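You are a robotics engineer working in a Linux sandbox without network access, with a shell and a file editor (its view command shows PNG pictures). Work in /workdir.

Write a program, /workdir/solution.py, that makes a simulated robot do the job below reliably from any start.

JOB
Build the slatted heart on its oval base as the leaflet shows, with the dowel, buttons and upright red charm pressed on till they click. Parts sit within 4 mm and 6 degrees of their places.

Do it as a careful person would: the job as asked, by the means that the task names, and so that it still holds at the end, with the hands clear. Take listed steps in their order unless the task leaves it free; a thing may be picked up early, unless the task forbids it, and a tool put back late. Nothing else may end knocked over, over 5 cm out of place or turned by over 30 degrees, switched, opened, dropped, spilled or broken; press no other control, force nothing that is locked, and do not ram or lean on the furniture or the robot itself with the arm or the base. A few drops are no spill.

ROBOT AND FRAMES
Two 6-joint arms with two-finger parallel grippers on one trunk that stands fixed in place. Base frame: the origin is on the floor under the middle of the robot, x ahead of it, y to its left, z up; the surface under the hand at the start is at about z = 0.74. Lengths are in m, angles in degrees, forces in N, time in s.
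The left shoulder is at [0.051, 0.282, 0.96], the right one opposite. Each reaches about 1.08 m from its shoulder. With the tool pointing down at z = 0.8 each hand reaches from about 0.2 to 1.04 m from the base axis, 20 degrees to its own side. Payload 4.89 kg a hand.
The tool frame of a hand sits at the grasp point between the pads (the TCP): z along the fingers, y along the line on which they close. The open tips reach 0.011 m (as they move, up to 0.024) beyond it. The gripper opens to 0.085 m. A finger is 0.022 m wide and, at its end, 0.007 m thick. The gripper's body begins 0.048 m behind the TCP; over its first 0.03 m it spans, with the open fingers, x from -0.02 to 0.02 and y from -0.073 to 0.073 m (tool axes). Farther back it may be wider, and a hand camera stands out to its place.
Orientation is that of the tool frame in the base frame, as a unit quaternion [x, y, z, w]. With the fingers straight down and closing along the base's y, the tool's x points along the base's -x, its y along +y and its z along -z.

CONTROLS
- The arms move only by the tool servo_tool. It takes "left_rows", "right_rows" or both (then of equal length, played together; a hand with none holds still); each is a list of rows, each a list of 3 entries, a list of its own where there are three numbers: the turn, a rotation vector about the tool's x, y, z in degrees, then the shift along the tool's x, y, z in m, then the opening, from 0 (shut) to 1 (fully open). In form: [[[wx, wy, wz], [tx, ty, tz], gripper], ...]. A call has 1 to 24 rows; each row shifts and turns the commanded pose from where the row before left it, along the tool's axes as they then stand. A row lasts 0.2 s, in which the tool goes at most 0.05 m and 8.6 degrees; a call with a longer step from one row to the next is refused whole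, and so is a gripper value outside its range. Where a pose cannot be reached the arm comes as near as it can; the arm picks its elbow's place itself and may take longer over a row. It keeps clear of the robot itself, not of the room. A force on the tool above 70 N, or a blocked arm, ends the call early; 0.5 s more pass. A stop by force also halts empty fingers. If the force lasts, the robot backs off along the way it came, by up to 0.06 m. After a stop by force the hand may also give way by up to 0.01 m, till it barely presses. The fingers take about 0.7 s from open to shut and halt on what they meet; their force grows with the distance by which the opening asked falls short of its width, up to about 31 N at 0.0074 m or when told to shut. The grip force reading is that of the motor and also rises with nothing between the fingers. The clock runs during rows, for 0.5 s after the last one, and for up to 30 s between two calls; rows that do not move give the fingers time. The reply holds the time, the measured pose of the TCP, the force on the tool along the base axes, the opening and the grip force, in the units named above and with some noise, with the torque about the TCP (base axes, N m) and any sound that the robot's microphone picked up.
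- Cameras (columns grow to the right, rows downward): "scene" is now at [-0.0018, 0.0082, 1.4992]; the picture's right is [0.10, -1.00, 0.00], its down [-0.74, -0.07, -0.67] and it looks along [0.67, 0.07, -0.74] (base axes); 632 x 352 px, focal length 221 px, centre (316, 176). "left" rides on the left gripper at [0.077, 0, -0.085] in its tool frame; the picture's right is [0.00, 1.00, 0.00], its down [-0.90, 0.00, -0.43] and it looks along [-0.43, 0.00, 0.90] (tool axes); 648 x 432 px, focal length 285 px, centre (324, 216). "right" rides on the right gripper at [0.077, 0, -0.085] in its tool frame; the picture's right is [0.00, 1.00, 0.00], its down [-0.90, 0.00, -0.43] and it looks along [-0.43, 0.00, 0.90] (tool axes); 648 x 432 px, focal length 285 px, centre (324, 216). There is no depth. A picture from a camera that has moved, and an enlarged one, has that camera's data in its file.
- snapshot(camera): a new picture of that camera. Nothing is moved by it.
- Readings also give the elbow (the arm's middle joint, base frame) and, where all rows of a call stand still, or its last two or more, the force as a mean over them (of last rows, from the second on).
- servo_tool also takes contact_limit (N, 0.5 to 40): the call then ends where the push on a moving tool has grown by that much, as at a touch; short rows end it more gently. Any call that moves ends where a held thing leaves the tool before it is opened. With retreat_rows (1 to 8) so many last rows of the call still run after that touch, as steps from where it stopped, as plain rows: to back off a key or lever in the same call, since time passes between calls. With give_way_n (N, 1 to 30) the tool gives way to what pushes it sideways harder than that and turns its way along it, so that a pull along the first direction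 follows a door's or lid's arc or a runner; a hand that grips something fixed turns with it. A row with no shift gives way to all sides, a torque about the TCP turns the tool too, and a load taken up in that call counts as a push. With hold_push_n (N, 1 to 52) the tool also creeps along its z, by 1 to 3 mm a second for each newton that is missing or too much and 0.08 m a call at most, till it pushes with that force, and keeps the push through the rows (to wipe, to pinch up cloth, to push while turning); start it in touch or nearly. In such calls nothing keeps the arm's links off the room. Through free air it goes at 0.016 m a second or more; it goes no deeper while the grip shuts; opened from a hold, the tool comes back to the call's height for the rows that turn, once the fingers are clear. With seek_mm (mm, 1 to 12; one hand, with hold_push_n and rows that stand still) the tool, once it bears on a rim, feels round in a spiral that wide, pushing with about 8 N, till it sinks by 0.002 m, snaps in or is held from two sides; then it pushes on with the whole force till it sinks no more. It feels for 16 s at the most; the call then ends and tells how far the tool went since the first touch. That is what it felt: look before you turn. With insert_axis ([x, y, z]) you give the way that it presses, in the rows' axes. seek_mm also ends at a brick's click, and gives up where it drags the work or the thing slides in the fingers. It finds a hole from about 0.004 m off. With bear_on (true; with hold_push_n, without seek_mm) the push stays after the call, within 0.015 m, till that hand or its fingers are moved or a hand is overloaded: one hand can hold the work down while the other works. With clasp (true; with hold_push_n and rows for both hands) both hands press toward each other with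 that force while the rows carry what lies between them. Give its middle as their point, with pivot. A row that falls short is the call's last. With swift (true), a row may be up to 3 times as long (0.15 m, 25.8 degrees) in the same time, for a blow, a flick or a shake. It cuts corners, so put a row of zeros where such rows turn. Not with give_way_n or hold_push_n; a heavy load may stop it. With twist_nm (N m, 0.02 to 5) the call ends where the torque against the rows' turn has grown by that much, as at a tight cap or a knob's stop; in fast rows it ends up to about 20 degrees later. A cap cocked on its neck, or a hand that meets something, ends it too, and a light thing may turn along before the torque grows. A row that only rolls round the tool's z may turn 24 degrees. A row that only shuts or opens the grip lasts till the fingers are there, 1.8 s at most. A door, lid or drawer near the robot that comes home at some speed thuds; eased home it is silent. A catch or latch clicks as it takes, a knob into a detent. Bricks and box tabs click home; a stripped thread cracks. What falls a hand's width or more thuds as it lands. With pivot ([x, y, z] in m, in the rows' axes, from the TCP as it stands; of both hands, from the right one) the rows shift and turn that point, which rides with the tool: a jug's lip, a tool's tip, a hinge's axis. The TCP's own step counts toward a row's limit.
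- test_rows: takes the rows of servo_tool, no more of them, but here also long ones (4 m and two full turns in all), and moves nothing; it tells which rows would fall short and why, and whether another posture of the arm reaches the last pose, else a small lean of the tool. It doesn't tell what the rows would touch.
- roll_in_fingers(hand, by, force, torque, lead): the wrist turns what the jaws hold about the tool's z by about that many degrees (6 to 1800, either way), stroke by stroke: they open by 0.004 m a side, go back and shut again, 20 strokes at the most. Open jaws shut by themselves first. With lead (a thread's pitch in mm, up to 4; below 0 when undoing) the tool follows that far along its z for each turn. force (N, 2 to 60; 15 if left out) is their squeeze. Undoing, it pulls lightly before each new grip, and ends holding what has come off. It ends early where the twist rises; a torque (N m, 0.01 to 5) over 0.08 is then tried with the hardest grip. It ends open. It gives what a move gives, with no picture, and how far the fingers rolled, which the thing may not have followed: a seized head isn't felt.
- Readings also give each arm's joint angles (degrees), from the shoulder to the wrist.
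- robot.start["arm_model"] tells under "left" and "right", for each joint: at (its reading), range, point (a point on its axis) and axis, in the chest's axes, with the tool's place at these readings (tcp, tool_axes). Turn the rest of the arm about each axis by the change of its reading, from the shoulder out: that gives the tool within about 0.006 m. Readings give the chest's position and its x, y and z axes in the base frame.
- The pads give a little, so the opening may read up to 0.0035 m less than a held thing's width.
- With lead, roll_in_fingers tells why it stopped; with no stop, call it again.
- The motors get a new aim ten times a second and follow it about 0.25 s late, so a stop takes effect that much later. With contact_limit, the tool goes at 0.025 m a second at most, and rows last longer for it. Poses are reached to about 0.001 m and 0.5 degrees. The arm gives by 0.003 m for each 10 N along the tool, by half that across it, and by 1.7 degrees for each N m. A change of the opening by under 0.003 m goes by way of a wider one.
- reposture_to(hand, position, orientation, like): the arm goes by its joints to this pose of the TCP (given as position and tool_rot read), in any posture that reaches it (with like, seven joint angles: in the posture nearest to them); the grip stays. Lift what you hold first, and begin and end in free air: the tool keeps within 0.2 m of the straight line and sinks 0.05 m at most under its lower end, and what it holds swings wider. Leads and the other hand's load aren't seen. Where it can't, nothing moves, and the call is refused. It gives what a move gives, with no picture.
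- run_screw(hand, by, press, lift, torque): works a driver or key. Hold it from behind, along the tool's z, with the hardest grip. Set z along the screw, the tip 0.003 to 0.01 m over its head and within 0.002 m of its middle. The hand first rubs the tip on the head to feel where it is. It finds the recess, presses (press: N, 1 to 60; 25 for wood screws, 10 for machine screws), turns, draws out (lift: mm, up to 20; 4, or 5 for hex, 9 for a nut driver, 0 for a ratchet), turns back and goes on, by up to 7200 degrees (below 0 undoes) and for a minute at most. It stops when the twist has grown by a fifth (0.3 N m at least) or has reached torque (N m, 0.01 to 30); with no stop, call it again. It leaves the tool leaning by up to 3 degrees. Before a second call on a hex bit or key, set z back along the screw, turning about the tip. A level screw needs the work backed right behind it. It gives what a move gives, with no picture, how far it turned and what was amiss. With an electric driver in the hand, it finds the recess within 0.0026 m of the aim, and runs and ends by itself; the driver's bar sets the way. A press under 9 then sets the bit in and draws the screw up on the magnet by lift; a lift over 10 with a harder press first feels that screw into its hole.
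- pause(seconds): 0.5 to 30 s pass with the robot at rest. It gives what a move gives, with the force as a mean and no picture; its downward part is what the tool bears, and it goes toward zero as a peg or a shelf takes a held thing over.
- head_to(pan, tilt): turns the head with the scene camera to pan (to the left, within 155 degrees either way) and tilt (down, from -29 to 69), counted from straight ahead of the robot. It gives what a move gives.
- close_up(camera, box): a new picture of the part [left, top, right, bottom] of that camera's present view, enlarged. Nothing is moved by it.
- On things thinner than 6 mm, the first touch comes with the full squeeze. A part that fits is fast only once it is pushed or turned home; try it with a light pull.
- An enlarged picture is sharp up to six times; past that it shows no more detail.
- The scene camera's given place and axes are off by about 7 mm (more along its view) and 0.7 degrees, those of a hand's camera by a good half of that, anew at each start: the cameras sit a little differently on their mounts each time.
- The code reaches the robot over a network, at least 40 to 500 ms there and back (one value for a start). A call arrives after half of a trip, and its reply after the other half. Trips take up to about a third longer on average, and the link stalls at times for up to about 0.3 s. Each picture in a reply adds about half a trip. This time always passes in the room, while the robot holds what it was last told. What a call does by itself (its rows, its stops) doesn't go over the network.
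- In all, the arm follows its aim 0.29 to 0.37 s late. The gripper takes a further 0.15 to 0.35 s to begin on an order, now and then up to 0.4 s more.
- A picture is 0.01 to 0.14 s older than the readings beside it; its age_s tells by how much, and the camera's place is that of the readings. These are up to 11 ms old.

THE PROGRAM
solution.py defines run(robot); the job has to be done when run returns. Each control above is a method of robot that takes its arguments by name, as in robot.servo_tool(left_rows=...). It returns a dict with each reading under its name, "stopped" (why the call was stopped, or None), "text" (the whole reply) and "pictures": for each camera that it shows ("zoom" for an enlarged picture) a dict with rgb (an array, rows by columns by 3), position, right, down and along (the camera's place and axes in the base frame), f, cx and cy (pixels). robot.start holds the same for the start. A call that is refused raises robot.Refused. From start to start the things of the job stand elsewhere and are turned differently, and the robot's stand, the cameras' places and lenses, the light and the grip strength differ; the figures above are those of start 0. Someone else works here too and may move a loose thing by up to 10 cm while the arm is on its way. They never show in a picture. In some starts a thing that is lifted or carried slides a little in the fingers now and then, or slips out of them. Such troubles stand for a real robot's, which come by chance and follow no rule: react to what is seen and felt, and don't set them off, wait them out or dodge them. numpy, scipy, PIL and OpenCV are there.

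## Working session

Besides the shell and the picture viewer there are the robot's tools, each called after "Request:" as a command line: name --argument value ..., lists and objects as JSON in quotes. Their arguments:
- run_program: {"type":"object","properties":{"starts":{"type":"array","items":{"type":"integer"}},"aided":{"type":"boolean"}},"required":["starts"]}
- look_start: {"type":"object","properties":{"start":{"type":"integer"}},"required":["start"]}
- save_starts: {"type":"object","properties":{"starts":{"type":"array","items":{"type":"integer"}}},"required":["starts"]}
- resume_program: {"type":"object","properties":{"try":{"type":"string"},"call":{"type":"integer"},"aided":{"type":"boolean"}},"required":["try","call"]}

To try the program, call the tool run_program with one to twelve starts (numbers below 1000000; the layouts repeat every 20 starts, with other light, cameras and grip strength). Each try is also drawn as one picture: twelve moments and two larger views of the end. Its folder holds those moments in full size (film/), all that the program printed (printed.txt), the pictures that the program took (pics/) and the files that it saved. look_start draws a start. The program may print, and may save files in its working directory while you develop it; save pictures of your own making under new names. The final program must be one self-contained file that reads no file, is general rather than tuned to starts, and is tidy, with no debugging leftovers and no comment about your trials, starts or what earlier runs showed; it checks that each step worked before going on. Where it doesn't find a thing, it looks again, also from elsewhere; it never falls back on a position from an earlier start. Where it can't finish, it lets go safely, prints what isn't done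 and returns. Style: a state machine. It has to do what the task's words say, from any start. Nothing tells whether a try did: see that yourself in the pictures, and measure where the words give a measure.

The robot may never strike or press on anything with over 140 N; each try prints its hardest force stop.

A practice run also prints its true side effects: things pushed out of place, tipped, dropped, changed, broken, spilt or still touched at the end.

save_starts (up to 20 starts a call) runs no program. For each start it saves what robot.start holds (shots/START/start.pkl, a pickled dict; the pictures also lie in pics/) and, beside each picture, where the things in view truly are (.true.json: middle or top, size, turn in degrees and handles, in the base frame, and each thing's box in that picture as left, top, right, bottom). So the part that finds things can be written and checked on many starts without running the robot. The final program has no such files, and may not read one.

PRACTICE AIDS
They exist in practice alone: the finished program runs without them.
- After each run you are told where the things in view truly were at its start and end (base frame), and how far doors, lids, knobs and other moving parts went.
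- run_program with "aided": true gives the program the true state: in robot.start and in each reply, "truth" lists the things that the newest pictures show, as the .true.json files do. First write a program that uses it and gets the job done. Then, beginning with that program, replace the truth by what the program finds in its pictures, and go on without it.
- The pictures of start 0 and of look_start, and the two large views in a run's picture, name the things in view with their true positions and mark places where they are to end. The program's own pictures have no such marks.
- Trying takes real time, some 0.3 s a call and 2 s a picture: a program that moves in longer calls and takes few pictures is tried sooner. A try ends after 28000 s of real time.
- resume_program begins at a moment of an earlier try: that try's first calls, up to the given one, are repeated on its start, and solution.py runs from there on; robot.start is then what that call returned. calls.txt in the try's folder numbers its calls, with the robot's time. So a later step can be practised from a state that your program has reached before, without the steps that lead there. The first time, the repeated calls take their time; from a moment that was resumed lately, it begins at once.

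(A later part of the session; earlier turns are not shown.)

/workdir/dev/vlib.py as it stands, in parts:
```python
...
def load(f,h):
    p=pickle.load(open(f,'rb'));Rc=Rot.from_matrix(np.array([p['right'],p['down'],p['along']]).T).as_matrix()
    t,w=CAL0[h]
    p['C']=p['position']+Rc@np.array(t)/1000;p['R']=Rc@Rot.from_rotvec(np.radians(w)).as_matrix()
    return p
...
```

```bash
mkdir -p /workdir/dev/src; cd /workdir/dev/src
cat > 10_geometry.py <<'E'
"""Builds the slatted heart in the leaflet's order, as a state machine.

Lengths are in millimetres and angles in degrees; poses are 4 x 4 matrices.
"""
import itertools
from dataclasses import dataclass, field

import cv2
import numpy as np
from scipy.spatial.distance import cdist
from scipy.spatial.transform import Rotation

TABLE = 740.0
X, Y, Z = np.eye(3)


class Trouble(Exception):
    """A step did not work out; the state machine decides what follows."""


# ------------------------------------------------------------------ geometry

def shift(*offset):
    pose = np.eye(4)
    pose[:3, 3] = np.hstack(offset)
    return pose


def turn(axis, degrees):
    pose = np.eye(4)
    pose[:3, :3] = Rotation.from_rotvec(np.radians(degrees) * axis).as_matrix()
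    return pose


def nudge(step):
    """The pose for a shift followed by a rotation vector, six numbers."""
    return shift(step[:3]) @ turn(np.asarray(step[3:]), 1.0)


def difference(start, end):
    """The six numbers that nudge the first pose into the second."""
    relative = inverse(start) @ end
    return np.r_[relative[:3, 3], Rotation.from_matrix(relative[:3, :3]).as_rotvec(degrees=True)]


def inverse(pose):
    return np.linalg.inv(pose)


def apply(pose, points):
    return np.asarray(points, float) @ pose[:3, :3].T + pose[:3, 3]


def place(pose):
    return pose[:3, 3]


def heading(pose):
    return np.degrees(np.arctan2(pose[1, 0], pose[0, 0]))


def length(vectors):
    return np.linalg.norm(vectors, axis=-1)


def unit(vectors):
    return vectors / np.maximum(length(vectors), 1e-9)[..., None]


def wrap(angle, period=360.0):
    return (angle + period / 2) % period - period / 2


def flat(x, y, z, yaw=0.0):
    return shift(x, y, z) @ turn(Z, yaw)


def downward(point, side, tilt):
    """A tool pose that points down, its camera toward the side and raised by the tilt."""
    return shift(point) @ turn(Z, side) @ turn(Y, -tilt) @ turn(X, 180)


def straight(start, end, step=45.0, swing=8.0):
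    """Poses on the straight way between two poses, without the first."""
    way = difference(start, end)
    count = int(max(1, np.ceil(length(way[:3]) / step), np.ceil(length(way[3:]) / swing)))
    return [start @ nudge(way * k / count) for k in range(1, count + 1)]


@dataclass
class Box:
    """An obstacle: a box of these half sizes, grown all round by the rounding."""
    pose: np.ndarray
    half: tuple
    rounding: float = 0.0

    def moved(self, pose):
        return Box(pose @ self.pose, self.half, self.rounding)

    def distance(self, points):
        outside = np.abs((points - place(self.pose)) @ self.pose[:3, :3]) - self.half
        return length(np.maximum(outside, 0)) + np.minimum(outside.max(-1), 0) - self.rounding

    def balls(self):
        """Balls (x, y, z, radius) along the box's edges."""
        ticks = [np.linspace(-h, h, 1 + int(np.ceil(h / 9))) for h in self.half]
        grid = np.array(list(itertools.product(*ticks)))
        on_edge = (np.abs(grid) > np.array(self.half) - 0.01).sum(1) >= 2
        return np.c_[apply(self.pose, grid[on_edge]), np.full(on_edge.sum(), self.rounding)]


def box(x, y, z, rounding=0.0):
    """A box from the ranges that it spans."""
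    spans = np.array([x, y, z], float)
    return Box(shift(spans.mean(1)), tuple(np.ptp(spans, axis=1) / 2 - rounding), rounding)


E
cat > 20_body.py <<'E'
# ------------------------------------------------- the arms' reach and bulk

HANDS = ("left", "right")
MIRROR = {"left": np.array([1.0, -1.0, 1.0]), "right": np.ones(3)}
SHOULDER = np.array([60.0, -420.0, 960.0])
UPPER_ARM, FOREARM, SIDESTEP, WRIST, TOOL = 425.0, 392.0, 134.0, 100.0, 242.0
JOINT_LOW = np.array([-165.0, -90.0, 10.0, -62.0, -165.0, -171.0])
JOINT_HIGH = np.array([165.0, 108.0, 158.0, 269.0, 165.0, 171.0])
JOINT_COST = np.array([1.6, 1.6, 1.2, 0.9, 0.9, 0.6])
WRIST_STRAIGHT = 14.0
FULL_GAP = 85.0
STAND = [box((-200, 175), (-600, 600), (700, 800)), box((-80, 20), (-50, 50), (800, 1600), 45)]


def fingertip(gap):
    """How far the fingertips reach beyond the grasp point."""
    return np.interp(gap, [0, 17, 26, 34, 43, 51, 60, 68, 77, 85],
                     [24.0, 24.3, 23.9, 23.2, 22.1, 20.7, 18.8, 16.7, 13.7, 10.5])


def joints_for(hand, poses, flipped=False):
    """Joint angles for tool poses; rows of NaN where the arm cannot take the pose."""
    poses = np.reshape(poses, (-1, 4, 4))
    x, z, tcp = (poses[:, :3, k] * MIRROR[hand] for k in (0, 2, 3))
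    centre = tcp - TOOL * z - SHOULDER
    sign = -1.0 if flipped else 1.0
    with np.errstate(invalid="ignore"):
        pan = np.arctan2(centre[:, 1], centre[:, 0]) - np.arcsin(SIDESTEP / length(centre[:, :2]))
        out = np.c_[np.cos(pan), np.sin(pan), np.zeros(len(pan))]
        side = np.cross(Z, out)
        link = sign * unit(np.cross(z, side))
        wrist = centre - WRIST * link
        reach, rise = (wrist * out).sum(1), wrist[:, 2]
        elbow = np.arccos((reach ** 2 + rise ** 2 - UPPER_ARM ** 2 - FOREARM ** 2)
                          / (2 * UPPER_ARM * FOREARM))
        lift = np.arctan2(reach, rise) - np.arctan2(FOREARM * np.sin(elbow),
                                                    UPPER_ARM + FOREARM * np.cos(elbow))
        pitch = lift + elbow - np.arctan2(-link[:, 2], (link * out).sum(1))
        bend = sign * np.arccos(np.clip((z * side).sum(1), -1, 1))
        roll = np.arctan2((np.cross(x, link) * z).sum(1), -(link * x).sum(1))
        joints = np.degrees(np.c_[pan, lift, elbow, pitch, bend, roll])
        joints[:, 3] = wrap(joints[:, 3] - 104) + 104
        usable = ((joints > JOINT_LOW) & (joints < JOINT_HIGH)).all(1)
        usable &= np.abs(joints[:, 4]) > WRIST_STRAIGHT + 3
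    joints[~usable] = np.nan
    return joints


def forward(hand, joints):
    """Tool poses and the centres of the balls that stand for the arm's links."""
    pan, lift, elbow, pitch, bend, roll = np.radians(np.reshape(joints, (-1, 6))).T[..., None]
    out = np.cos(pan) * X + np.sin(pan) * Y
    side = np.cross(Z, out)
    upper = UPPER_ARM * (np.sin(lift) * out + np.cos(lift) * Z)
    lower = FOREARM * (np.sin(lift + elbow) * out + np.cos(lift + elbow) * Z)
    link = np.cos(lift + elbow - pitch) * out - np.sin(lift + elbow - pitch) * Z
    z = np.cos(bend) * side + np.sin(bend) * np.cross(side, link)
    x = -np.cos(roll) * link - np.sin(roll) * np.cross(z, link)
    wrist = SHOULDER + upper + lower + SIDESTEP * side
    centre = wrist + WRIST * link
    balls = [SHOULDER + 138 * side + k * upper for k in np.linspace(0, 1, 7)]
    balls += [SHOULDER + 7 * side + upper + k * lower for k in np.linspace(0, 1, 9)]
    balls += [wrist - k * side for k in (150, 85, 42)]
    balls += [wrist + k * link for k in (-25, 15, 55)]
    balls += [centre + k * z for k in (-25, 10, 45, 80)]
    mirror = MIRROR[hand]
    poses = np.tile(np.eye(4), (len(pan), 1, 1))
    poses[:, :3, 0], poses[:, :3, 2] = x * mirror, z * mirror
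    poses[:, :3, 1] = np.cross(z * mirror, x * mirror)
    poses[:, :3, 3] = (centre + TOOL * z) * mirror
    return poses, np.stack(balls, 1) * mirror


LINK_RADII = np.array([72] + [62] * 5 + [72] * 2 + [52] * 8 + [50] * 6 + [48] * 4, float)
UPPER_LINKS, FOREARM_LINKS = 7, 16


def finger_balls(gap):
    """Balls (x, y, z, radius) that stand for the two fingers, in the tool's frame."""
    tip, balls = fingertip(gap), []
    for side in (-1, 1):
        pad = gap / 2
        balls += [(x, side * (pad + 3.5), tip - z, 3.5)
                  for x in (-7.5, -2.5, 2.5, 7.5) for z in (3.5, 9, 15, 22, 32)]
        balls += [(x, side * (pad + y), tip, 0) for x in (-11, 11) for y in (0, 7)]
        balls += [(x, side * (pad + 7), tip - z, 6) for x in (-3, 3) for z in (12, 19, 27)]
    return np.array(balls)


def hand_balls(gap):
    """Balls that stand for the finger links, the gripper's body and the camera."""
    balls = [(0, y, -68, 20) for y in (-24, 0, 24)] + [(0, 0, -102, 39), (0, 0, -130, 41)]
    balls += [(86, y, -102, 24) for y in (-8, 8)] + [(56, 0, -122, 24)]
    for side in (-1, 1):
        root = np.array([0, side * (gap / 2 + 10), fingertip(gap) - 41])
        knee = np.array([0, side * (gap / 2 + 26), fingertip(gap) - 52])
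        elbow = np.array([0, side * (55 + gap / 12), -68 - gap / 6])
        ways = ((root, (0, side * 13, -62), 9, 10), (knee, elbow, 4, 11), (root, knee, 4, 10),
                (elbow, (0, side * 30, -88), 4, 13))
        for start, end, wide, radius in ways:
            for point in np.linspace(start, end, 3):
                balls += [(x, point[1], point[2], radius) for x in (-wide, wide)]
    return np.array(balls, float)


def carried(poses, balls):
    return np.einsum("nij,kj->nki", poses[:, :3, :3], balls[:, :3]) + poses[:, None, :3, 3]


def room_around(points, radii, boxes):
    """For each set of balls, the least distance to any of the boxes."""
    room = np.full(len(points), 500.0)
    middle = points.mean(1)
    extent = (length(points - middle[:, None]) + radii).max(1)
    for obstacle in boxes:
        near = obstacle.distance(middle) - extent < np.minimum(room, 40)
        if near.any():
            room[near] = np.minimum(room[near], (obstacle.distance(points[near]) - radii).min(1))
    return room


class Space:
    """The room that one arm has among the obstacles, with what it holds."""

    def __init__(self, hand, gap, boxes, other_arm, load=()):
        self.hand, self.boxes, self.other_arm = hand, boxes, other_arm
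        self.fingers, self.body = finger_balls(gap), hand_balls(gap)
        self.load = np.vstack([np.zeros((0, 4))] + [piece.balls() for piece in load])

    def room(self, joints, fingers_meet=None):
        """Least clearance in each posture; the fingers count against the given boxes only."""
        poses, links = forward(self.hand, joints)
        body = carried(poses, self.body)
        small = np.vstack([self.fingers, self.load])
        tips = carried(poses, small)
        bulk = np.concatenate([links[:, UPPER_LINKS:], body], 1)
        radii = np.r_[LINK_RADII[UPPER_LINKS:], self.body[:, 3]]
        table = box((100, 2000), (-2000, 2000), (0, TABLE))
        rooms = [room_around(links[:, UPPER_LINKS:], LINK_RADII[UPPER_LINKS:] + 6,
                             self.boxes + STAND + [table]),
                 room_around(links[:, :UPPER_LINKS], LINK_RADII[:UPPER_LINKS], STAND[1:]),
                 room_around(body, self.body[:, 3] + 3, self.boxes + STAND + [table]),
                 room_around(tips, small[:, 3],
                             self.boxes + STAND + [table] if fingers_meet is None else fingers_meet)]
        whole = np.concatenate([links[:, :UPPER_LINKS], bulk, tips[:, ::3]], 1)
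        sizes = np.r_[LINK_RADII[:UPPER_LINKS], radii, small[::3, 3]]
        apart = cdist(whole.reshape(-1, 3), self.other_arm[:, :3]) - self.other_arm[:, 3]
        rooms.append((apart.min(1).reshape(len(poses), -1) - sizes).min(1))
        first = len(LINK_RADII)
        own = length(whole[:, first:, None] - links[:, None, :FOREARM_LINKS]) - LINK_RADII[:FOREARM_LINKS]
        rooms.append((own.min(2) - sizes[first:]).min(1))
        return np.min(rooms, 0)

    def between(self, start, end, step):
        count = int(np.ceil((np.abs(end - start) * JOINT_COST).max() / step)) + 1
        return np.linspace(start, end, max(count, 2))

    def route(self, start, goal, margin=14.0):
        """Postures that lead from start to goal by straight joint moves, or None."""
        ends = np.array([start, goal])
        scant = np.minimum(self.room(ends) - 1, margin)

        def free(a, b):
            way = self.between(a, b, 1.6)
            away = np.abs((way[:, None] - ends) * JOINT_COST).max(2)
            wanted = np.minimum(margin, (scant + 0.8 * np.maximum(away - 2, 0)).min(1))
            return all((self.room(way[k::4]) >= wanted[k::4]).all() for k in range(min(4, len(way))))

        if free(start, goal):
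            return [start, goal]
        rises = [[self.raised(end, rise) for end in ends] for rise in (50, 110, 180, 260)]
        for above_start, above_goal in rises:
            for via in ([above_start], [above_goal], [above_start, above_goal]):
                path = [start] + via + [goal]
                if not np.isnan(via).any() and all(map(free, path, path[1:])):
                    return path
        return self.search(start, goal, free)

    def raised(self, joints, rise):
        pose = shift(-0.3 * rise, 0, rise) @ forward(self.hand, joints)[0][0]
        return joints_for(self.hand, pose, joints[4] < 0)[0]

    @staticmethod
    def search(start, goal, free):
        """Grows a tree from either end till the two meet, then cuts the corners."""
        dice = np.random.default_rng(1)
        low = np.maximum(np.minimum(start, goal) - 40, JOINT_LOW)
        high = np.minimum(np.maximum(start, goal) + 40, JOINT_HIGH)
        trees = [[start]], [[goal]]
        for attempt in range(400):
            grown, other = trees[attempt % 2], trees[1 - attempt % 2]
            aim = dice.uniform(low, high)
            branch = min(grown, key=lambda path: length((path[-1] - aim) * JOINT_COST))
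            step = aim - branch[-1]
            tip = branch[-1] + step * min(1, dice.uniform(8, 45) / length(step * JOINT_COST))
            if abs(tip[4]) < WRIST_STRAIGHT + 3 or not free(branch[-1], tip):
                continue
            grown.append(branch + [tip])
            nearest = min(other, key=lambda path: length((path[-1] - tip) * JOINT_COST))
            if free(tip, nearest[-1]):
                path = (grown[-1] + nearest[::-1])[::1 - 2 * (attempt % 2)]
                short = [0]
                while short[-1] < len(path) - 1:
                    ahead = range(len(path) - 1, short[-1] + 1, -1)
                    short.append(next((k for k in ahead if free(path[short[-1]], path[k])), short[-1] + 1))
                return [path[k] for k in short]
        return None


E
cat > 40_arm.py <<'E'
# ----------------------------------------------------------- moving an arm

NOMINAL_MOUNT = shift(77, 0, -85) @ turn(Y, -25.47) @ turn(Z, 90)


class Arm:
    """One arm with its gripper and camera. It remembers the pose that it was last told."""

    def __init__(self, link, hand):
        self.link, self.hand = link, hand
        self.aim = self.pose
        self.opening = min(self.gap, FULL_GAP)
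        self.mount = NOMINAL_MOUNT
        self.camera_offsets = []
        self.held, self.hold = None, None

    def reading(self, name):
        return self.link.last[f"{self.hand}_{name}"]

    @property
    def pose(self):
        pose = shift(1000 * np.array(self.reading("position")))
        pose[:3, :3] = Rotation.from_quat(self.reading("tool_rot")).as_matrix()
        return pose

    @property
    def joints(self):
        return np.delete(self.reading("joint angles"), 2)

    @property
    def gap(self):
        return 1000 * self.reading("finger_gap")

    @property
    def force(self):
        return np.array(self.link.last.get(f"{self.hand}_mean force") or self.reading("wrist_force"))

    def balls(self, joints=None):
        """The whole arm as balls (x, y, z, radius) in the base frame."""
        poses, links = forward(self.hand, self.joints if joints is None else joints)
        tool = np.vstack([hand_balls(self.gap), finger_balls(self.gap)[::3]])
        return np.c_[np.vstack([links[0], carried(poses, tool)[0]]), np.r_[LINK_RADII, tool[:, 3]]]

    def follow(self, poses, still=0, **options):
        """Plays the poses as rows; returns why the robot stopped early, or None."""
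        poses = list(poses)
        poses += [poses[-1] if poses else self.aim] * still
        for first in range(0, len(poses), 24):
            rows = []
            for pose in poses[first:first + 24]:
                step = difference(self.aim, pose)
                rows.append([step[3:].round(5).tolist(), (step[:3] / 1000).round(7).tolist(),
                             float(self.opening / FULL_GAP)])
                self.aim = pose
            reply = self.link.call("servo_tool", **{f"{self.hand}_rows": rows}, **options)
            astray = difference(self.aim, self.pose)
            if reply["stopped"] or "hold_push_n" in options or length(astray[:3]) > 15:
                self.aim = self.pose
            if reply["stopped"]:
                return reply["stopped"]
        return None

    def slide(self, goal, step=45.0, still=0, **options):
        return self.follow(straight(self.aim, goal, step), still, **options)

    def lift(self, rise, step=30.0):
        return self.slide(shift(0, 0, rise) @ self.aim, step)

    def set_gap(self, gap):
        self.opening = float(np.clip(gap, 0, FULL_GAP))
        self.follow([], still=1)

    def settle(self, goal, within=0.4, free=None):
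        """Corrects the pose by the readings; the direction named free does not count."""
        for _ in range(4):
            miss = place(goal) - place(self.pose)
            if free is not None:
                miss -= free * (miss @ free)
            if length(miss) < within and length(difference(self.pose, goal)[3:]) < 0.5:
                break
            self.aim = self.pose
            self.slide(goal, still=1)
        self.aim = self.pose

    def travel(self, path, pace=1.0):
        """Goes through the postures; returns why the robot stopped early, or None."""
        joints = np.vstack([np.linspace(a, b, 2 + int(np.abs(b - a).max() * 2))
                            for a, b in zip(path, path[1:])])
        poses = forward(self.hand, joints)[0]
        bent = np.abs(joints[:, 4]) > WRIST_STRAIGHT
        bent[[0, -1]] = True
        rows, last = [], 0
        for k in np.flatnonzero(bent)[1:]:
            if not bent[k - 1]:
                stopped = self.follow(rows) or self.swing_wrist(poses[k], joints[k])
                if stopped:
                    return stopped
                rows, last = [], k
                continue
            step = difference(poses[last], poses[k])
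            share = max(length(step[:3]) / 36, length(step[3:]) / 6.5,
                        np.abs(joints[k] - joints[last]).max() / 9)
            if share > pace or k == len(joints) - 1 or not bent[k + 1]:
                rows += straight(rows[-1] if rows else self.aim, poses[k], 48, 8.4)
                last = k
        return self.follow(rows, still=1)

    def swing_wrist(self, pose, joints):
        """Takes the wrist through its straight position, which rows cannot do."""
        reply = self.link.call(
            "reposture_to", hand=self.hand, position=(place(pose) / 1000).tolist(),
            orientation=Rotation.from_matrix(pose[:3, :3]).as_quat().tolist(),
            like=np.insert(joints, 2, 0).tolist())
        self.aim = self.pose if reply["stopped"] else pose
        return reply["stopped"]

    def view(self, points=None, border=0.0):
        """A picture from the hand's camera, enlarged to the points if there are any."""
        if points is None:
            picture = self.link.picture("snapshot", self.hand, camera=self.hand)
        else:
            window = window_around(self.pose @ self.mount, self.link.lens[self.hand], points, border)
            picture = self.link.picture("close_up", "zoom", camera=self.hand, box=window)
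        camera = shift(1000 * np.array(picture["position"]))
        axes = np.array([picture["right"], picture["down"], picture["along"]]).T
        camera[:3, :3] = Rotation.from_matrix(axes).as_matrix()
        tool = camera @ inverse(NOMINAL_MOUNT)
        self.camera_offsets.append(place(self.pose) - place(tool))
        tool = shift(np.median(self.camera_offsets, 0)) @ tool
        return View(picture, tool, self.mount, self.gap)


class Link:
    """The connection to the robot: its newest readings and the clicks that it has heard."""

    def __init__(self, robot):
        self.robot, self.last, self.clicks = robot, robot.start, 0
        self.lens = {hand: robot.start["pictures"][hand] for hand in HANDS}

    def call(self, control, **arguments):
        try:
            self.last = getattr(self.robot, control)(**arguments)
        except self.robot.Refused as refusal:
            raise Trouble(f"{control} was refused: {refusal}") from refusal
        self.clicks += "snap" in str(self.last.get("heard", ""))
        return self.last

    def picture(self, control, name, **arguments):
        return getattr(self.robot, control)(**arguments)["pictures"][name]


E
cat > 30_vision.py <<'E'
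# ------------------------------------------------------------------ pictures

def window_around(camera, lens, points, border):
    """The part [left, top, right, bottom] of a camera's picture that shows the points."""
    size = np.array(lens["rgb"].shape[1::-1])
    seen = apply(inverse(camera), np.reshape(points, (-1, 3)))
    depth = np.maximum(seen[:, 2:], 40)
    pixels = (lens["cx"], lens["cy"]) + lens["f"] * seen[:, :2] / depth
    low = np.clip((pixels - lens["f"] * border / depth).min(0), 0, size)
    high = np.clip((pixels + lens["f"] * border / depth).max(0), 0, size)
    half = size / 2 * np.clip(((high - low) / size).max(), 1 / 6, 1)
    middle = np.clip((low + high) / 2, half, size - half)
    return [int(round(edge)) for edge in (*(middle - half), *(middle + half))]


class View:
    """A picture with the pose of the tool whose camera took it."""

    def __init__(self, picture, tool, mount, gap):
        self.rgb = np.asarray(picture["rgb"], np.float32)
        self.size = np.array(self.rgb.shape[1::-1])
        self.f, self.centre = picture["f"], np.array([picture["cx"], picture["cy"]]) - 0.5
        self.tool, self.camera, self.gap = tool, tool @ mount, gap

    def depth(self, points):
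        return (points - place(self.camera)) @ self.camera[:3, 2]

    def project(self, points):
        seen = (points - place(self.camera)) @ self.camera[:3, :3]
        return self.centre + self.f * seen[..., :2] / np.maximum(seen[..., 2:], 10)

    def on_level(self, pixels, height):
        """Where the pixels' rays meet a level plane."""
        slopes = (np.asarray(pixels, float) - self.centre) / self.f
        rays = np.concatenate([slopes, np.ones_like(slopes[..., :1])], -1) @ self.camera[:3, :3].T
        return place(self.camera) + rays * (height - self.camera[2, 3]) / rays[..., 2:]


E
cd /workdir; cat > dev/build.sh <<'E'
#!/bin/bash
# build.sh [extra files...]  -> solution.py
cd /workdir
cat dev/src/*.py "$@" > solution.py
python3 -c "import ast;ast.parse(open('solution.py').read())"
E
chmod +x dev/build.sh; dev/build.sh; python3 - <<'E'
import pickle,numpy as np,time
exec(open('/workdir/solution.py').read())
np.set_printoptions(precision=2,suppress=True,linewidth=200)
log=pickle.load(open('runs/005_start0/calib.pkl','rb'))
for h,p,last,_ in log[::3]:
    T=shift(1000*np.array(last[h+'_position']));T[:3,:3]=Rotation.from_quat(last[h+'_tool_rot']).as_matrix()
    q=np.delete(last[h+'_joint angles'],2)
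    print(h,joints_for(h,T)[0]-q,difference(T,forward(h,q)[0][0]), (T@NOMINAL_MOUNT)[:3,0]-p['right'],(T@NOMINAL_MOUNT)[:3,1]-p['down'])
other=np.array([[0,500,1000,50.]]*60)
sp=Space('right',30,[box((800,900),(-200,200),(740,1005))],other)
print(len(sp.fingers),len(sp.body))
a=joints_for('right',downward([600,-300,850],180,0))[0];b=joints_for('right',downward([600,0,900],180,-60))[0]
t=time.time();print(sp.route(a,b),time.time()-t)
t=time.time();print(sp.room(np.array([a]*40))[:2],time.time()-t)
E
```

```text
left [ 0.02  0.05 -0.02 -0.03  0.03  0.04] [-0.31  0.13 -0.55  0.05 -0.05  0.01] [-0. -0.  0.] [ 0.  0. -0.]
left [-0.06  0.06  0.    0.05 -0.11 -0.02] [-0.37 -0.18 -0.66 -0.05 -0.05  0.02] [ 0. -0. -0.] [-0.  0.  0.]
left [-0.09  0.02  0.   -0.1  -0.08 -0.1 ] [-0.06 -0.91 -0.05 -0.04 -0.08  0.03] [ 0. -0. -0.] [-0.  0.  0.]
left [ 0.05 -0.03  0.03 -0.03  0.02 -0.04] [-0.55  0.31  0.18  0.02 -0.02 -0.09] [ 0. -0. -0.] [-0.  0.  0.]
right [-0.02  0.06 -0.06 -0.05 -0.03  0.07] [ 0.06  0.15 -0.49  0.04 -0.04 -0.08] [ 0.  0. -0.] [-0.  0. -0.]
right [nan nan nan nan nan nan] [ 0.15  0.28 -0.53 -0.03  0.01 -0.04] [ 0. -0. -0.] [-0. -0.  0.]
right [nan nan nan nan nan nan] [-0.21 -0.13  0.57  0.07  0.04  0.08] [ 0. -0. -0.] [-0.  0.  0.]
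right [-0.06 -0.07  0.14  0.12 -0.06  0.1 ] [ 0.09  0.66  0.02  0.06  0.02 -0.16] [ 0. -0.  0.] [-0. -0.  0.]
60 56
[array([ -1.49,  20.5 , 112.25, 132.75,  90.  ,  -1.49]), array([ 37.29,  40.02, 111.77, 205.82, 121.64,  20.84])] 0.010613679885864258
[103.16 103.16] 0.006361484527587891
```

```bash
cd /workdir; cat > dev/help.py <<'E'
# ---- dev helpers
import pickle,time as _time
np.set_printoptions(precision=2,suppress=True,linewidth=200)
def save(name,obj): pickle.dump(obj,open(name+'.pkl','wb'))
def vdict(v): return dict(rgb=v.rgb.astype('uint8'),f=v.f,centre=v.centre,tool=v.tool,camera=v.camera,gap=v.gap)
class DevCell:
    def __init__(s,robot):
        s.robot=robot;s.link=Link(robot);s.arms={h:Arm(s.link,h) for h in HANDS};s.boxes=[]
    def other(s,a): return s.arms['left' if a.hand=='right' else 'right']
    def space(s,a,load=()): return Space(a.hand,max(a.gap,a.opening if a.held is None else 0),s.boxes,s.other(a).balls(),load)
    def go(s,a,pose,flipped=False,load=()):
        q=joints_for(a.hand,pose,flipped)[0]
        if np.isnan(q).any(): raise Trouble('no ik')
        sp=s.space(a,load);r=sp.room(q)[0]
        if r<0: raise Trouble(f'goal collides {r}')
        path=sp.route(a.joints,q)
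        if path is None: raise Trouble('no route')
        st=a.travel(path)
        d=difference(pose,a.pose)
        if st or length(d[:3])>3: print('GO',a.hand,len(path),st,d,s.link.last['text'][:300])
    def truth(s):
        return {o['name']+str(i):o for i,o in enumerate(s.robot.snapshot(camera='scene').get('truth',[]))}
def cam_at(point,side,tilt,dist,ang=12):
    """tool pose whose camera sees the point at dist, ang degrees from the tool axis toward the fingers"""
    T=downward((0,0,0),side,tilt)
    ray=np.array([-np.sin(np.radians(ang)),0,np.cos(np.radians(ang))])
    return shift(np.array(point)-apply(T,np.array([77,0,-85])+dist*ray))@T
E
cat > dev/d1.py <<'E'
def run(robot):
    c=DevCell(robot);out={'views':[],'fingers':[],'ba':[],'truth':[]}
    tr=robot.start['truth'];dow=[o for o in tr if 'dowel' in o['name']][0]['centre'];dx=dow[0]*1000
    base=np.array([o for o in tr if 'oval' in o['name']][0]['centre'])*1000
    for a in c.arms.values():
        p=place(a.pose);a.slide(downward((min(p[0],600),p[1],1180),180,0))
    c.boxes=[box((dx+90,dx+350),(-400,400),(740,1010)),box((dx-20,dx+20),(dow[1]*1000-20,dow[1]*1000+20),(740,950))]
    for h,y in(('right',-300),('left',240)):
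        a=c.arms[h]
        for x,t in((330,0),(640,-12)):
            c.go(a,downward((x,y,1180),180,t));a.follow([],still=1)
            out['views'].append((h,vdict(a.view()),c.other(a).balls()))
        for g in(85,50,17):
            if g!=85: a.set_gap(g);a.follow([],still=2)
            pts=apply(a.pose,[(11,-50,12),(11,50,12),(11,0,26),(-19,0,-48)])
            out['fingers'].append((h,vdict(a.view(pts,9))))
        a.opening=85
        if robot.start['left_position'][0] in BA:
            P=np.array([dx+130,base[1],790])
            for side,tilt,dist in((180,-20,300),(140,-20,300),(220,-20,300),(180,-50,300),(110,-25,300),(250,-25,300),(180,-10,400),(180,-35,260),(150,-45,380),(210,-45,380)):
                try: c.go(a,cam_at(P,side,tilt,dist))
                except Trouble as e: print(h,side,tilt,e);continue
                a.follow([],still=2);out['ba'].append((h,vdict(a.view())))
        c.go(a,downward((400,np.sign(y)*560,1150),180,0))
    if robot.start['left_position'][0]==0.5836:
        L,R=c.arms['left'],c.arms['right']
        c.go(R,downward((520,-150,1000),180,0))
        c.go(L,shift(520,260,1130)@turn(X,-80)@downward((0,0,0),270,0));L.follow([],still=2)
        pts=apply(R.pose,[(120,0,-200),(-60,0,30)])
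        out['body']=[(vdict(L.view(pts,30)),R.pose,R.joints)]
        c.go(R,downward((520,-150,1000),90,0));R.follow([],still=2)
        out['body']+=[(vdict(L.view(pts,30)),R.pose,R.joints)]
    save('data',out)
BA=[0.5836,0.5503,0.5773,0.6586,0.5462,0.6237]
E
dev/build.sh dev/help.py dev/d1.py
```

```text
(no output)
```

Request:
run_program --starts '[0]' --aided true

```text
start 0: the program ran to its end; ended at 97 s after 64 calls; force stops 0; side effects: none; picture: runs/013_start0/film.png
truly, at the start (base frame, m): oval base middle [0.709, 0.045, 0.749], turned 173.0 degrees; large bead middle [0.658, -0.363, 0.757], turned -70.0 degrees; large bead middle [0.863, -0.278, 0.752], turned 15.0 degrees; large bead middle [0.517, -0.05, 0.752], turned 122.0 degrees; batten frame middle [0.715, -0.169, 0.761], turned 73.0 degrees; white slat middle [0.766, 0.333, 0.756], turned -95.0 degrees; blue slat middle [0.631, 0.345, 0.756], turned -95.0 degrees; purple slat middle [0.692, 0.339, 0.76], turned -95.0 degrees; black slat middle [0.561, 0.351, 0.756], turned -95.0 degrees; square dowel middle [0.8, -0.34, 0.844], turned -90.0 degrees; wooden button middle [0.864, -0.043, 0.747], turned 93.0 degrees; wooden button middle [0.56, -0.322, 0.752], turned -54.0 degrees; wooden button middle [0.733, -0.398, 0.747], turned -170.0 degrees; wooden button middle [0.948, -0.344, 0.747], turned -29.0 degrees; wooden button middle [0.826, -0.219, 0.752], turned -159.0 degrees; wooden button middle [0.589, -0.014, 0.747], turned -173.0 degrees
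truly, at the end (base frame, m): oval base middle [0.709, 0.045, 0.749], turned 173.0 degrees; large bead middle [0.658, -0.363, 0.757], turned -70.0 degrees; large bead middle [0.863, -0.278, 0.752], turned 15.0 degrees; large bead middle [0.517, -0.05, 0.752], turned 122.0 degrees; batten frame middle [0.715, -0.169, 0.761], turned 73.0 degrees; white slat middle [0.766, 0.333, 0.756], turned -95.0 degrees; blue slat middle [0.631, 0.345, 0.756], turned -95.0 degrees; purple slat middle [0.692, 0.339, 0.76], turned -95.0 degrees; black slat middle [0.561, 0.351, 0.756], turned -95.0 degrees; square dowel middle [0.8, -0.34, 0.844], turned -90.0 degrees; wooden button middle [0.864, -0.043, 0.747], turned 93.0 degrees; wooden button middle [0.56, -0.322, 0.752], turned -54.0 degrees; wooden button middle [0.948, -0.344, 0.747], turned -29.0 degrees; wooden button middle [0.826, -0.219, 0.752], turned -159.0 degrees; wooden button middle [0.589, -0.014, 0.747], turned -173.0 degrees; wooden button middle [0.605, -0.143, 0.752], turned 151.0 degrees
right 140 -20 no ik
right 220 -20 goal collides -29.018509850696205
right 110 -25 no ik
right 250 -25 goal collides -39.068935372926376
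right 180 -10 no ik
right 150 -45 goal collides -28.449843626444924
left 140 -20 goal collides -29.11492799214932
left 220 -20 no ik
left 110 -25 goal collides -39.06893537292592
left 250 -25 no ik
left 180 -10 no ik
```

```bash
cd /workdir; cat > dev/show.py <<'E'
import pickle,numpy as np,cv2,sys,glob
from PIL import Image,ImageDraw
def sheet(ims,cols,name='m',scale=1,gamma=1,labels=None,rot=False):
    out=[]
    for k,im in enumerate(ims):
        im=np.clip(np.asarray(im,float),0,255)
        if im.ndim==2: im=np.dstack([im]*3)
        im=(255*(im/255)**gamma).astype('uint8')
        if rot: im=im[::-1,::-1]
        im=Image.fromarray(np.ascontiguousarray(im))
        if scale!=1: im=im.resize((int(im.width*scale),int(im.height*scale)),Image.LANCZOS)
        ImageDraw.Draw(im).text((3,3),str(labels[k] if labels else k),fill=(255,255,0));out.append(im)
    w=max(i.width for i in out);h=max(i.height for i in out)
    W=Image.new('RGB',(w*cols,h*((len(out)+cols-1)//cols)))
    for k,i in enumerate(out):W.paste(i,((k%cols)*w,(k//cols)*h))
    W.save(f'/workdir/pics/{name}.png')
def lib():
    g={}
    exec(''.join(open(f).read() for f in sorted(glob.glob('/workdir/dev/src/*.py'))),g);return g
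E
cat > dev/off.py <<'E'
import sys;sys.path.insert(0,'/workdir/dev')
from show import *
import glob as _g,time
exec(''.join(open(f).read() for f in sorted(_g.glob('/workdir/dev/src/*.py'))))
np.set_printoptions(precision=2,suppress=True,linewidth=200)
def mkview(d,mount=None):
    v=View(dict(rgb=d['rgb'],f=d['f'],cx=d['centre'][0]+.5,cy=d['centre'][1]+.5),d['tool'],NOMINAL_MOUNT if mount is None else mount,d['gap'])
    if mount is None: v.camera=d['camera']
    return v
def load(f): return pickle.load(open(f,'rb'))
E
python3 - <<'E'
exec(open('/workdir/dev/off.py').read())
D=load('runs/013_start0/data.pkl')
ims=[v['rgb'] for h,v,b in D['views']]
for d,T,q in D['body']:
    v=mkview(d);im=d['rgb'].copy();ims.append(im.copy())
    poses,links=forward('right',q);hb=np.vstack([hand_balls(85),finger_balls(85)])
    B=np.vstack([np.c_[apply(T,hb[:,:3]),hb[:,3]],np.c_[links[0],LINK_RADII]])
    m=np.zeros(im.shape[:2],'uint8')
    for b in B:
        if v.depth(b[:3])>50: cv2.circle(m,tuple(v.project(b[:3]).round().astype(int)),int(b[3]*v.f/v.depth(b[:3])),1,-1)
    cv2.drawContours(im,cv2.findContours(m,cv2.RETR_LIST,1)[0],-1,(0,255,0),1);ims.append(im)
sheet(ims,2,rot=True,gamma=.7)
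E
```

```text
(no output)
```

View /workdir/pics/m.png

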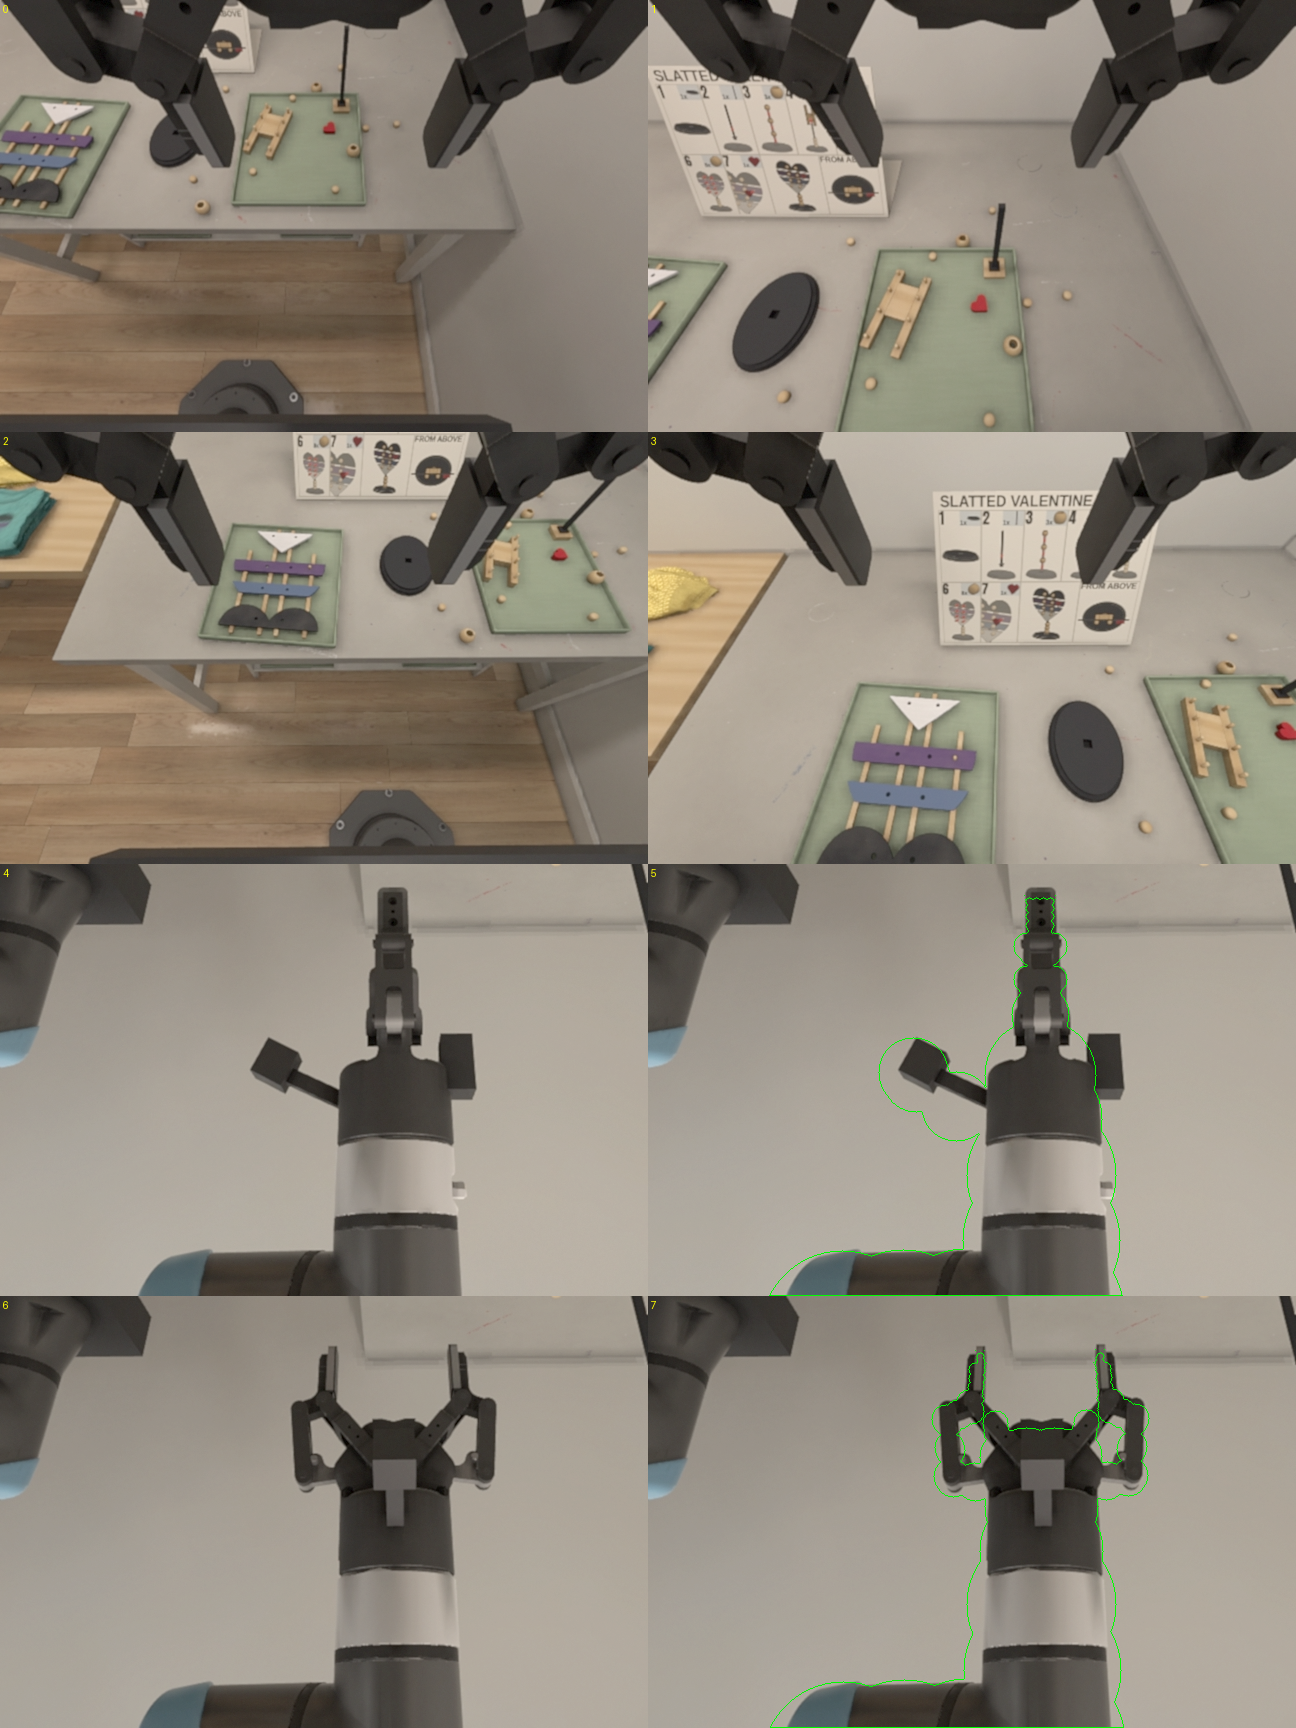

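```bash
cd /workdir; python3 - <<'E'
import re
p='dev/src/20_body.py';s=open(p).read()
s=s.replace("""    balls += [(86, y, -102, 24) for y in (-8, 8)] + [(56, 0, -122, 24)]
""","""    balls += [(82, y, -96, 17) for y in (-4, 4)] + [(56, 0, -111, 12)]
    balls += [(-42, 0, z, 15) for z in (-84, -104)]
""")
s=s.replace("[50] * 6 + [48] * 4","[47] * 6 + [43] * 4")
open(p,'w').write(s)
p='dev/d1.py';s=open(p).read()
a=s.index("        if robot.start['left_position'][0] in BA");b=s.index("        c.go(a,downward((400,np.sign")
s=s[:a]+"""        if robot.start['left_position'][0] in BA:
            rng=np.random.default_rng(0);cand=[];sp=c.space(a)
            c.boxes[0]=box((dx+120,dx+350),(-400,400),(740,1010));sp=c.space(a)
            while len(cand)<16:
                P=np.array([dx+175,base[1]+rng.uniform(-60,60),850.]);tilt=rng.uniform(-85,-15);ray=np.array([-np.sin(.25),0,np.cos(.25)])
                T=turn(Z,rng.uniform(-55,55))@downward((0,0,0),180,tilt)@turn(Z,rng.uniform(-170,170))
                T=shift(P-apply(T,np.array([77,0,-85])+rng.uniform(210,300)*ray))@T
                q=joints_for(h,T)[0]
                if np.isnan(q).any() or sp.room(q)[0]<20 or (T[:3,:3]@ray)[0]<0.45: continue
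                cand.append((q,T))
            while cand:
                cand.sort(key=lambda e:np.abs((e[0]-a.joints)*JOINT_COST).max());q,T=cand.pop(0)
                try: c.go(a,T)
                except Trouble as e: print(h,e);continue
                a.follow([],still=2);out['ba'].append((h,vdict(a.view())))
"""+s[b:]
a=s.index("    if robot.start['left_position'][0]==0.5836");b=s.index("    save('data'")
s=s[:a]+s[b:]
s=s.replace("BA=[0.5836,0.5503,0.5773,0.6586,0.5462,0.6237]","BA=[0.5503,0.5773,0.5724]")
s=s.replace("((330,0),(640,-12))","((370,0),(640,-8))").replace("(('right',-300),('left',240))","(('right',-300),('left',200))")
s=s.replace("    save('data'","    out['truth']=tr\n    save('data'")
open(p,'w').write(s)
E
dev/build.sh dev/help.py dev/d1.py
```

```text
(no output)
```

Request:
run_program --starts '[1,2,13]' --aided true

```text
start 1: the program ran to its end; ended at 189 s after 128 calls; force stops 0; side effects: none; picture: runs/014_start1/film.png
truly, at the start (base frame, m): oval base middle [0.539, -0.024, 0.749], turned 157.0 degrees; large bead middle [0.396, -0.379, 0.757], turned 121.0 degrees; large bead middle [0.71, -0.335, 0.752], turned 114.0 degrees; large bead middle [0.568, -0.332, 0.757], turned 120.0 degrees; batten frame middle [0.322, -0.074, 0.756], turned -91.0 degrees; white slat middle [0.509, 0.293, 0.756], turned -91.0 degrees; blue slat middle [0.374, 0.295, 0.756], turned -91.0 degrees; purple slat middle [0.434, 0.294, 0.76], turned -91.0 degrees; black slat middle [0.303, 0.297, 0.756], turned -91.0 degrees; square dowel middle [0.55, -0.39, 0.844], turned -90.0 degrees; wooden button middle [0.413, -0.242, 0.752], turned 144.0 degrees; wooden button middle [0.572, -0.172, 0.752], turned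 -135.0 degrees; wooden button middle [0.431, -0.466, 0.747], turned 135.0 degrees; wooden button middle [0.444, -0.378, 0.752], turned 28.0 degrees; wooden button middle [0.399, -0.302, 0.752], turned 10.0 degrees; wooden button middle [0.647, -0.302, 0.747], turned 68.0 degrees
truly, at the end (base frame, m): oval base middle [0.539, -0.024, 0.749], turned 157.0 degrees; large bead middle [0.396, -0.379, 0.757], turned 121.0 degrees; large bead middle [0.71, -0.335, 0.752], turned 114.0 degrees; large bead middle [0.568, -0.332, 0.757], turned 120.0 degrees; batten frame middle [0.322, -0.074, 0.756], turned -91.0 degrees; white slat middle [0.509, 0.293, 0.756], turned -91.0 degrees; blue slat middle [0.374, 0.295, 0.756], turned -91.0 degrees; purple slat middle [0.434, 0.294, 0.76], turned -91.0 degrees; black slat middle [0.303, 0.297, 0.756], turned -91.0 degrees; square dowel middle [0.55, -0.39, 0.844], turned -90.0 degrees; wooden button middle [0.413, -0.242, 0.752], turned 144.0 degrees; wooden button middle [0.572, -0.172, 0.752], turned -135.0 degrees; wooden button middle [0.431, -0.466, 0.747], turned 135.0 degrees; wooden button middle [0.444, -0.378, 0.752], turned 28.0 degrees; wooden button middle [0.399, -0.302, 0.752], turned 10.0 degrees; wooden button middle [0.647, -0.302, 0.747], turned 68.0 degrees
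GO right 2 None [ 0.61 -3.78 -0.22 -0.15 -0.06  0.01] time: 59.3
left_position: [0.5507, 0.1056, 1.1803]
left_tool_rot: [0.0, 1.0, 0.0, 0.0]
left_wrist_force: [0.4, 0.3, -0.5]
left_moment: [-0.03, -0.02, -0.01]
left_finger_gap: 0.0851
left_grip_force: 0.0
left_joint angles: [19.3, 10.5, 0.0, 73.0, 83.5, 90.0, 19.3]
left_elbow: [0.1326, 0.3868, 1.378]
r
GO right 2 None [ 1.88 -0.98  2.39 -0.07 -0.21 -0.08] time: 81.5
left_position: [0.5507, 0.1063, 1.1803]
left_tool_rot: [0.0, 1.0, 0.0, 0.0]
left_wrist_force: [0.0, 0.4, 0.0]
left_moment: [-0.02, 0.04, 0.02]
left_finger_gap: 0.0851
left_grip_force: 0.0
left_joint angles: [19.3, 10.4, 0.0, 73.1, 83.5, 90.0, 19.3]
left_elbow: [0.1275, 0.3864, 1.3763]
rig
GO left 2 None [-2.7 -2.3 -0.7  0.   0.  -0. ] time: 95.1
left_position: [0.3727, 0.1977, 1.1807]
left_tool_rot: [0.0, 1.0, 0.0, 0.0]
left_wrist_force: [0.3, -0.2, 1.2]
left_moment: [0.0, 0.03, 0.01]
left_finger_gap: 0.0851
left_grip_force: 0.0
left_joint angles: [15.0, -17.6, 0.0, 99.2, 81.6, 90.0, 15.0]
left_elbow: [-0.0664, 0.4441, 1.3657]
ri

start 2: the program ran to its end; ended at 174 s after 129 calls; force stops 0; side effects: none; picture: runs/014_start2/film.png
truly, at the start (base frame, m): oval base middle [0.35, 0.04, 0.749], turned -114.0 degrees; large bead middle [0.529, -0.273, 0.757], turned -139.0 degrees; large bead middle [0.245, -0.251, 0.752], turned -105.0 degrees; large bead middle [0.441, -0.198, 0.757], turned -83.0 degrees; batten frame middle [0.568, 0.017, 0.756], turned 1.0 degrees; white slat middle [0.513, 0.317, 0.756], turned -93.0 degrees; blue slat middle [0.378, 0.322, 0.756], turned -93.0 degrees; purple slat middle [0.438, 0.32, 0.76], turned -93.0 degrees; black slat middle [0.308, 0.326, 0.756], turned -93.0 degrees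; square dowel middle [0.55, -0.39, 0.844], turned -90.0 degrees; wooden button middle [0.55, -0.421, 0.752], turned 138.0 degrees; wooden button middle [0.64, -0.383, 0.747], turned -10.0 degrees; wooden button middle [0.539, -0.111, 0.747], turned -94.0 degrees; red heart charm middle [0.546, -0.213, 0.751], turned 33.0 degrees; slat tray middle [0.413, 0.321, 0.748], turned -93.0 degrees; heart leaflet middle [0.778, 0.053, 0.873], turned -102.0 degrees
truly, at the end (base frame, m): oval base middle [0.35, 0.04, 0.749], turned -114.0 degrees; large bead middle [0.529, -0.273, 0.757], turned -139.0 degrees; large bead middle [0.245, -0.251, 0.752], turned -105.0 degrees; large bead middle [0.441, -0.198, 0.757], turned -83.0 degrees; batten frame middle [0.568, 0.017, 0.756], turned 1.0 degrees; white slat middle [0.513, 0.317, 0.756], turned -93.0 degrees; blue slat middle [0.378, 0.322, 0.756], turned -93.0 degrees; purple slat middle [0.438, 0.32, 0.76], turned -93.0 degrees; black slat middle [0.308, 0.326, 0.756], turned -93.0 degrees; square dowel middle [0.55, -0.39, 0.844], turned -90.0 degrees; wooden button middle [0.55, -0.421, 0.752], turned 138.0 degrees; wooden button middle [0.466, -0.121, 0.747], turned 90.0 degrees; wooden button middle [0.64, -0.383, 0.747], turned -10.0 degrees; wooden button middle [0.441, -0.37, 0.752], turned 78.0 degrees; wooden button middle [0.328, -0.263, 0.752], turned 46.0 degrees; wooden button middle [0.539, -0.111, 0.747], turned -94.0 degrees

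start 13: the program ran to its end; ended at 167 s after 128 calls; force stops 0; side effects: none; picture: runs/014_start13/film.png
truly, at the start (base frame, m): oval base middle [0.518, 0.002, 0.749], turned -95.0 degrees; large bead middle [0.555, -0.318, 0.757], turned -19.0 degrees; large bead middle [0.503, -0.525, 0.752], turned 141.0 degrees; large bead middle [0.357, -0.037, 0.752], turned -127.0 degrees; batten frame middle [0.49, -0.22, 0.761], turned -90.0 degrees; white slat middle [0.519, 0.324, 0.756], turned -91.0 degrees; blue slat middle [0.331, 0.09, 0.743], turned -146.0 degrees; purple slat middle [0.445, 0.326, 0.76], turned -91.0 degrees; black slat middle [0.314, 0.329, 0.756], turned -91.0 degrees; square dowel middle [0.55, -0.39, 0.844], turned -90.0 degrees; wooden button middle [0.57, -0.117, 0.747], turned 17.0 degrees; wooden button middle [0.241, -0.262, 0.747], turned -172.0 degrees; wooden button middle [0.407, -0.03, 0.747], turned 21.0 degrees; wooden button middle [0.431, -0.143, 0.747], turned 34.0 degrees; wooden button middle [0.267, -0.003, 0.747], turned 51.0 degrees; red heart charm middle [0.246, -0.208, 0.746], turned -76.0 degrees
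truly, at the end (base frame, m): oval base middle [0.518, 0.002, 0.749], turned -95.0 degrees; large bead middle [0.555, -0.318, 0.757], turned -19.0 degrees; large bead middle [0.503, -0.525, 0.752], turned 141.0 degrees; large bead middle [0.357, -0.037, 0.752], turned -127.0 degrees; batten frame middle [0.49, -0.22, 0.761], turned -90.0 degrees; white slat middle [0.519, 0.324, 0.756], turned -91.0 degrees; blue slat middle [0.331, 0.09, 0.743], turned -146.0 degrees; purple slat middle [0.445, 0.326, 0.76], turned -91.0 degrees; black slat middle [0.314, 0.329, 0.756], turned -91.0 degrees; square dowel middle [0.55, -0.39, 0.844], turned -90.0 degrees; wooden button middle [0.57, -0.117, 0.747], turned 17.0 degrees; wooden button middle [0.241, -0.262, 0.747], turned -172.0 degrees; wooden button middle [0.354, -0.142, 0.747], turned 164.0 degrees; wooden button middle [0.407, -0.03, 0.747], turned 21.0 degrees; wooden button middle [0.25, -0.35, 0.747], turned 110.0 degrees; wooden button middle [0.431, -0.143, 0.747], turned 34.0 degrees
GO left 2 None [ 1.9   0.5   4.3   0.   -0.11 -0.  ] time: 86.1
left_position: [0.3681, 0.2005, 1.1757]
left_tool_rot: [0.0, 1.0, 0.0, 0.001]
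left_wrist_force: [-0.1, -1.2, 0.4]
left_moment: [0.02, -0.02, -0.02]
left_finger_gap: 0.0852
left_grip_force: 0.0
left_joint angles: [14.7, -18.5, 0.0, 100.5, 82.1, 90.0, 14.8]
left_elbow: [-0.0707, 0.4495, 1.3
GO left 2 None [-3.31  1.22  0.69  0.17  0.16 -0.21] time: 113.9
left_position: [0.5941, 0.0037, 0.9293]
left_tool_rot: [-0.463, 0.719, -0.2, 0.479]
left_wrist_force: [-0.4, 0.4, -0.2]
left_moment: [0.0, 0.0, -0.03]
left_finger_gap: 0.0852
left_grip_force: 0.0
left_joint angles: [40.7, 38.5, 0.0, 108.6, 197.7, 133.4, 84.9]
left_elbow: [0.2557, 0.2404,
```

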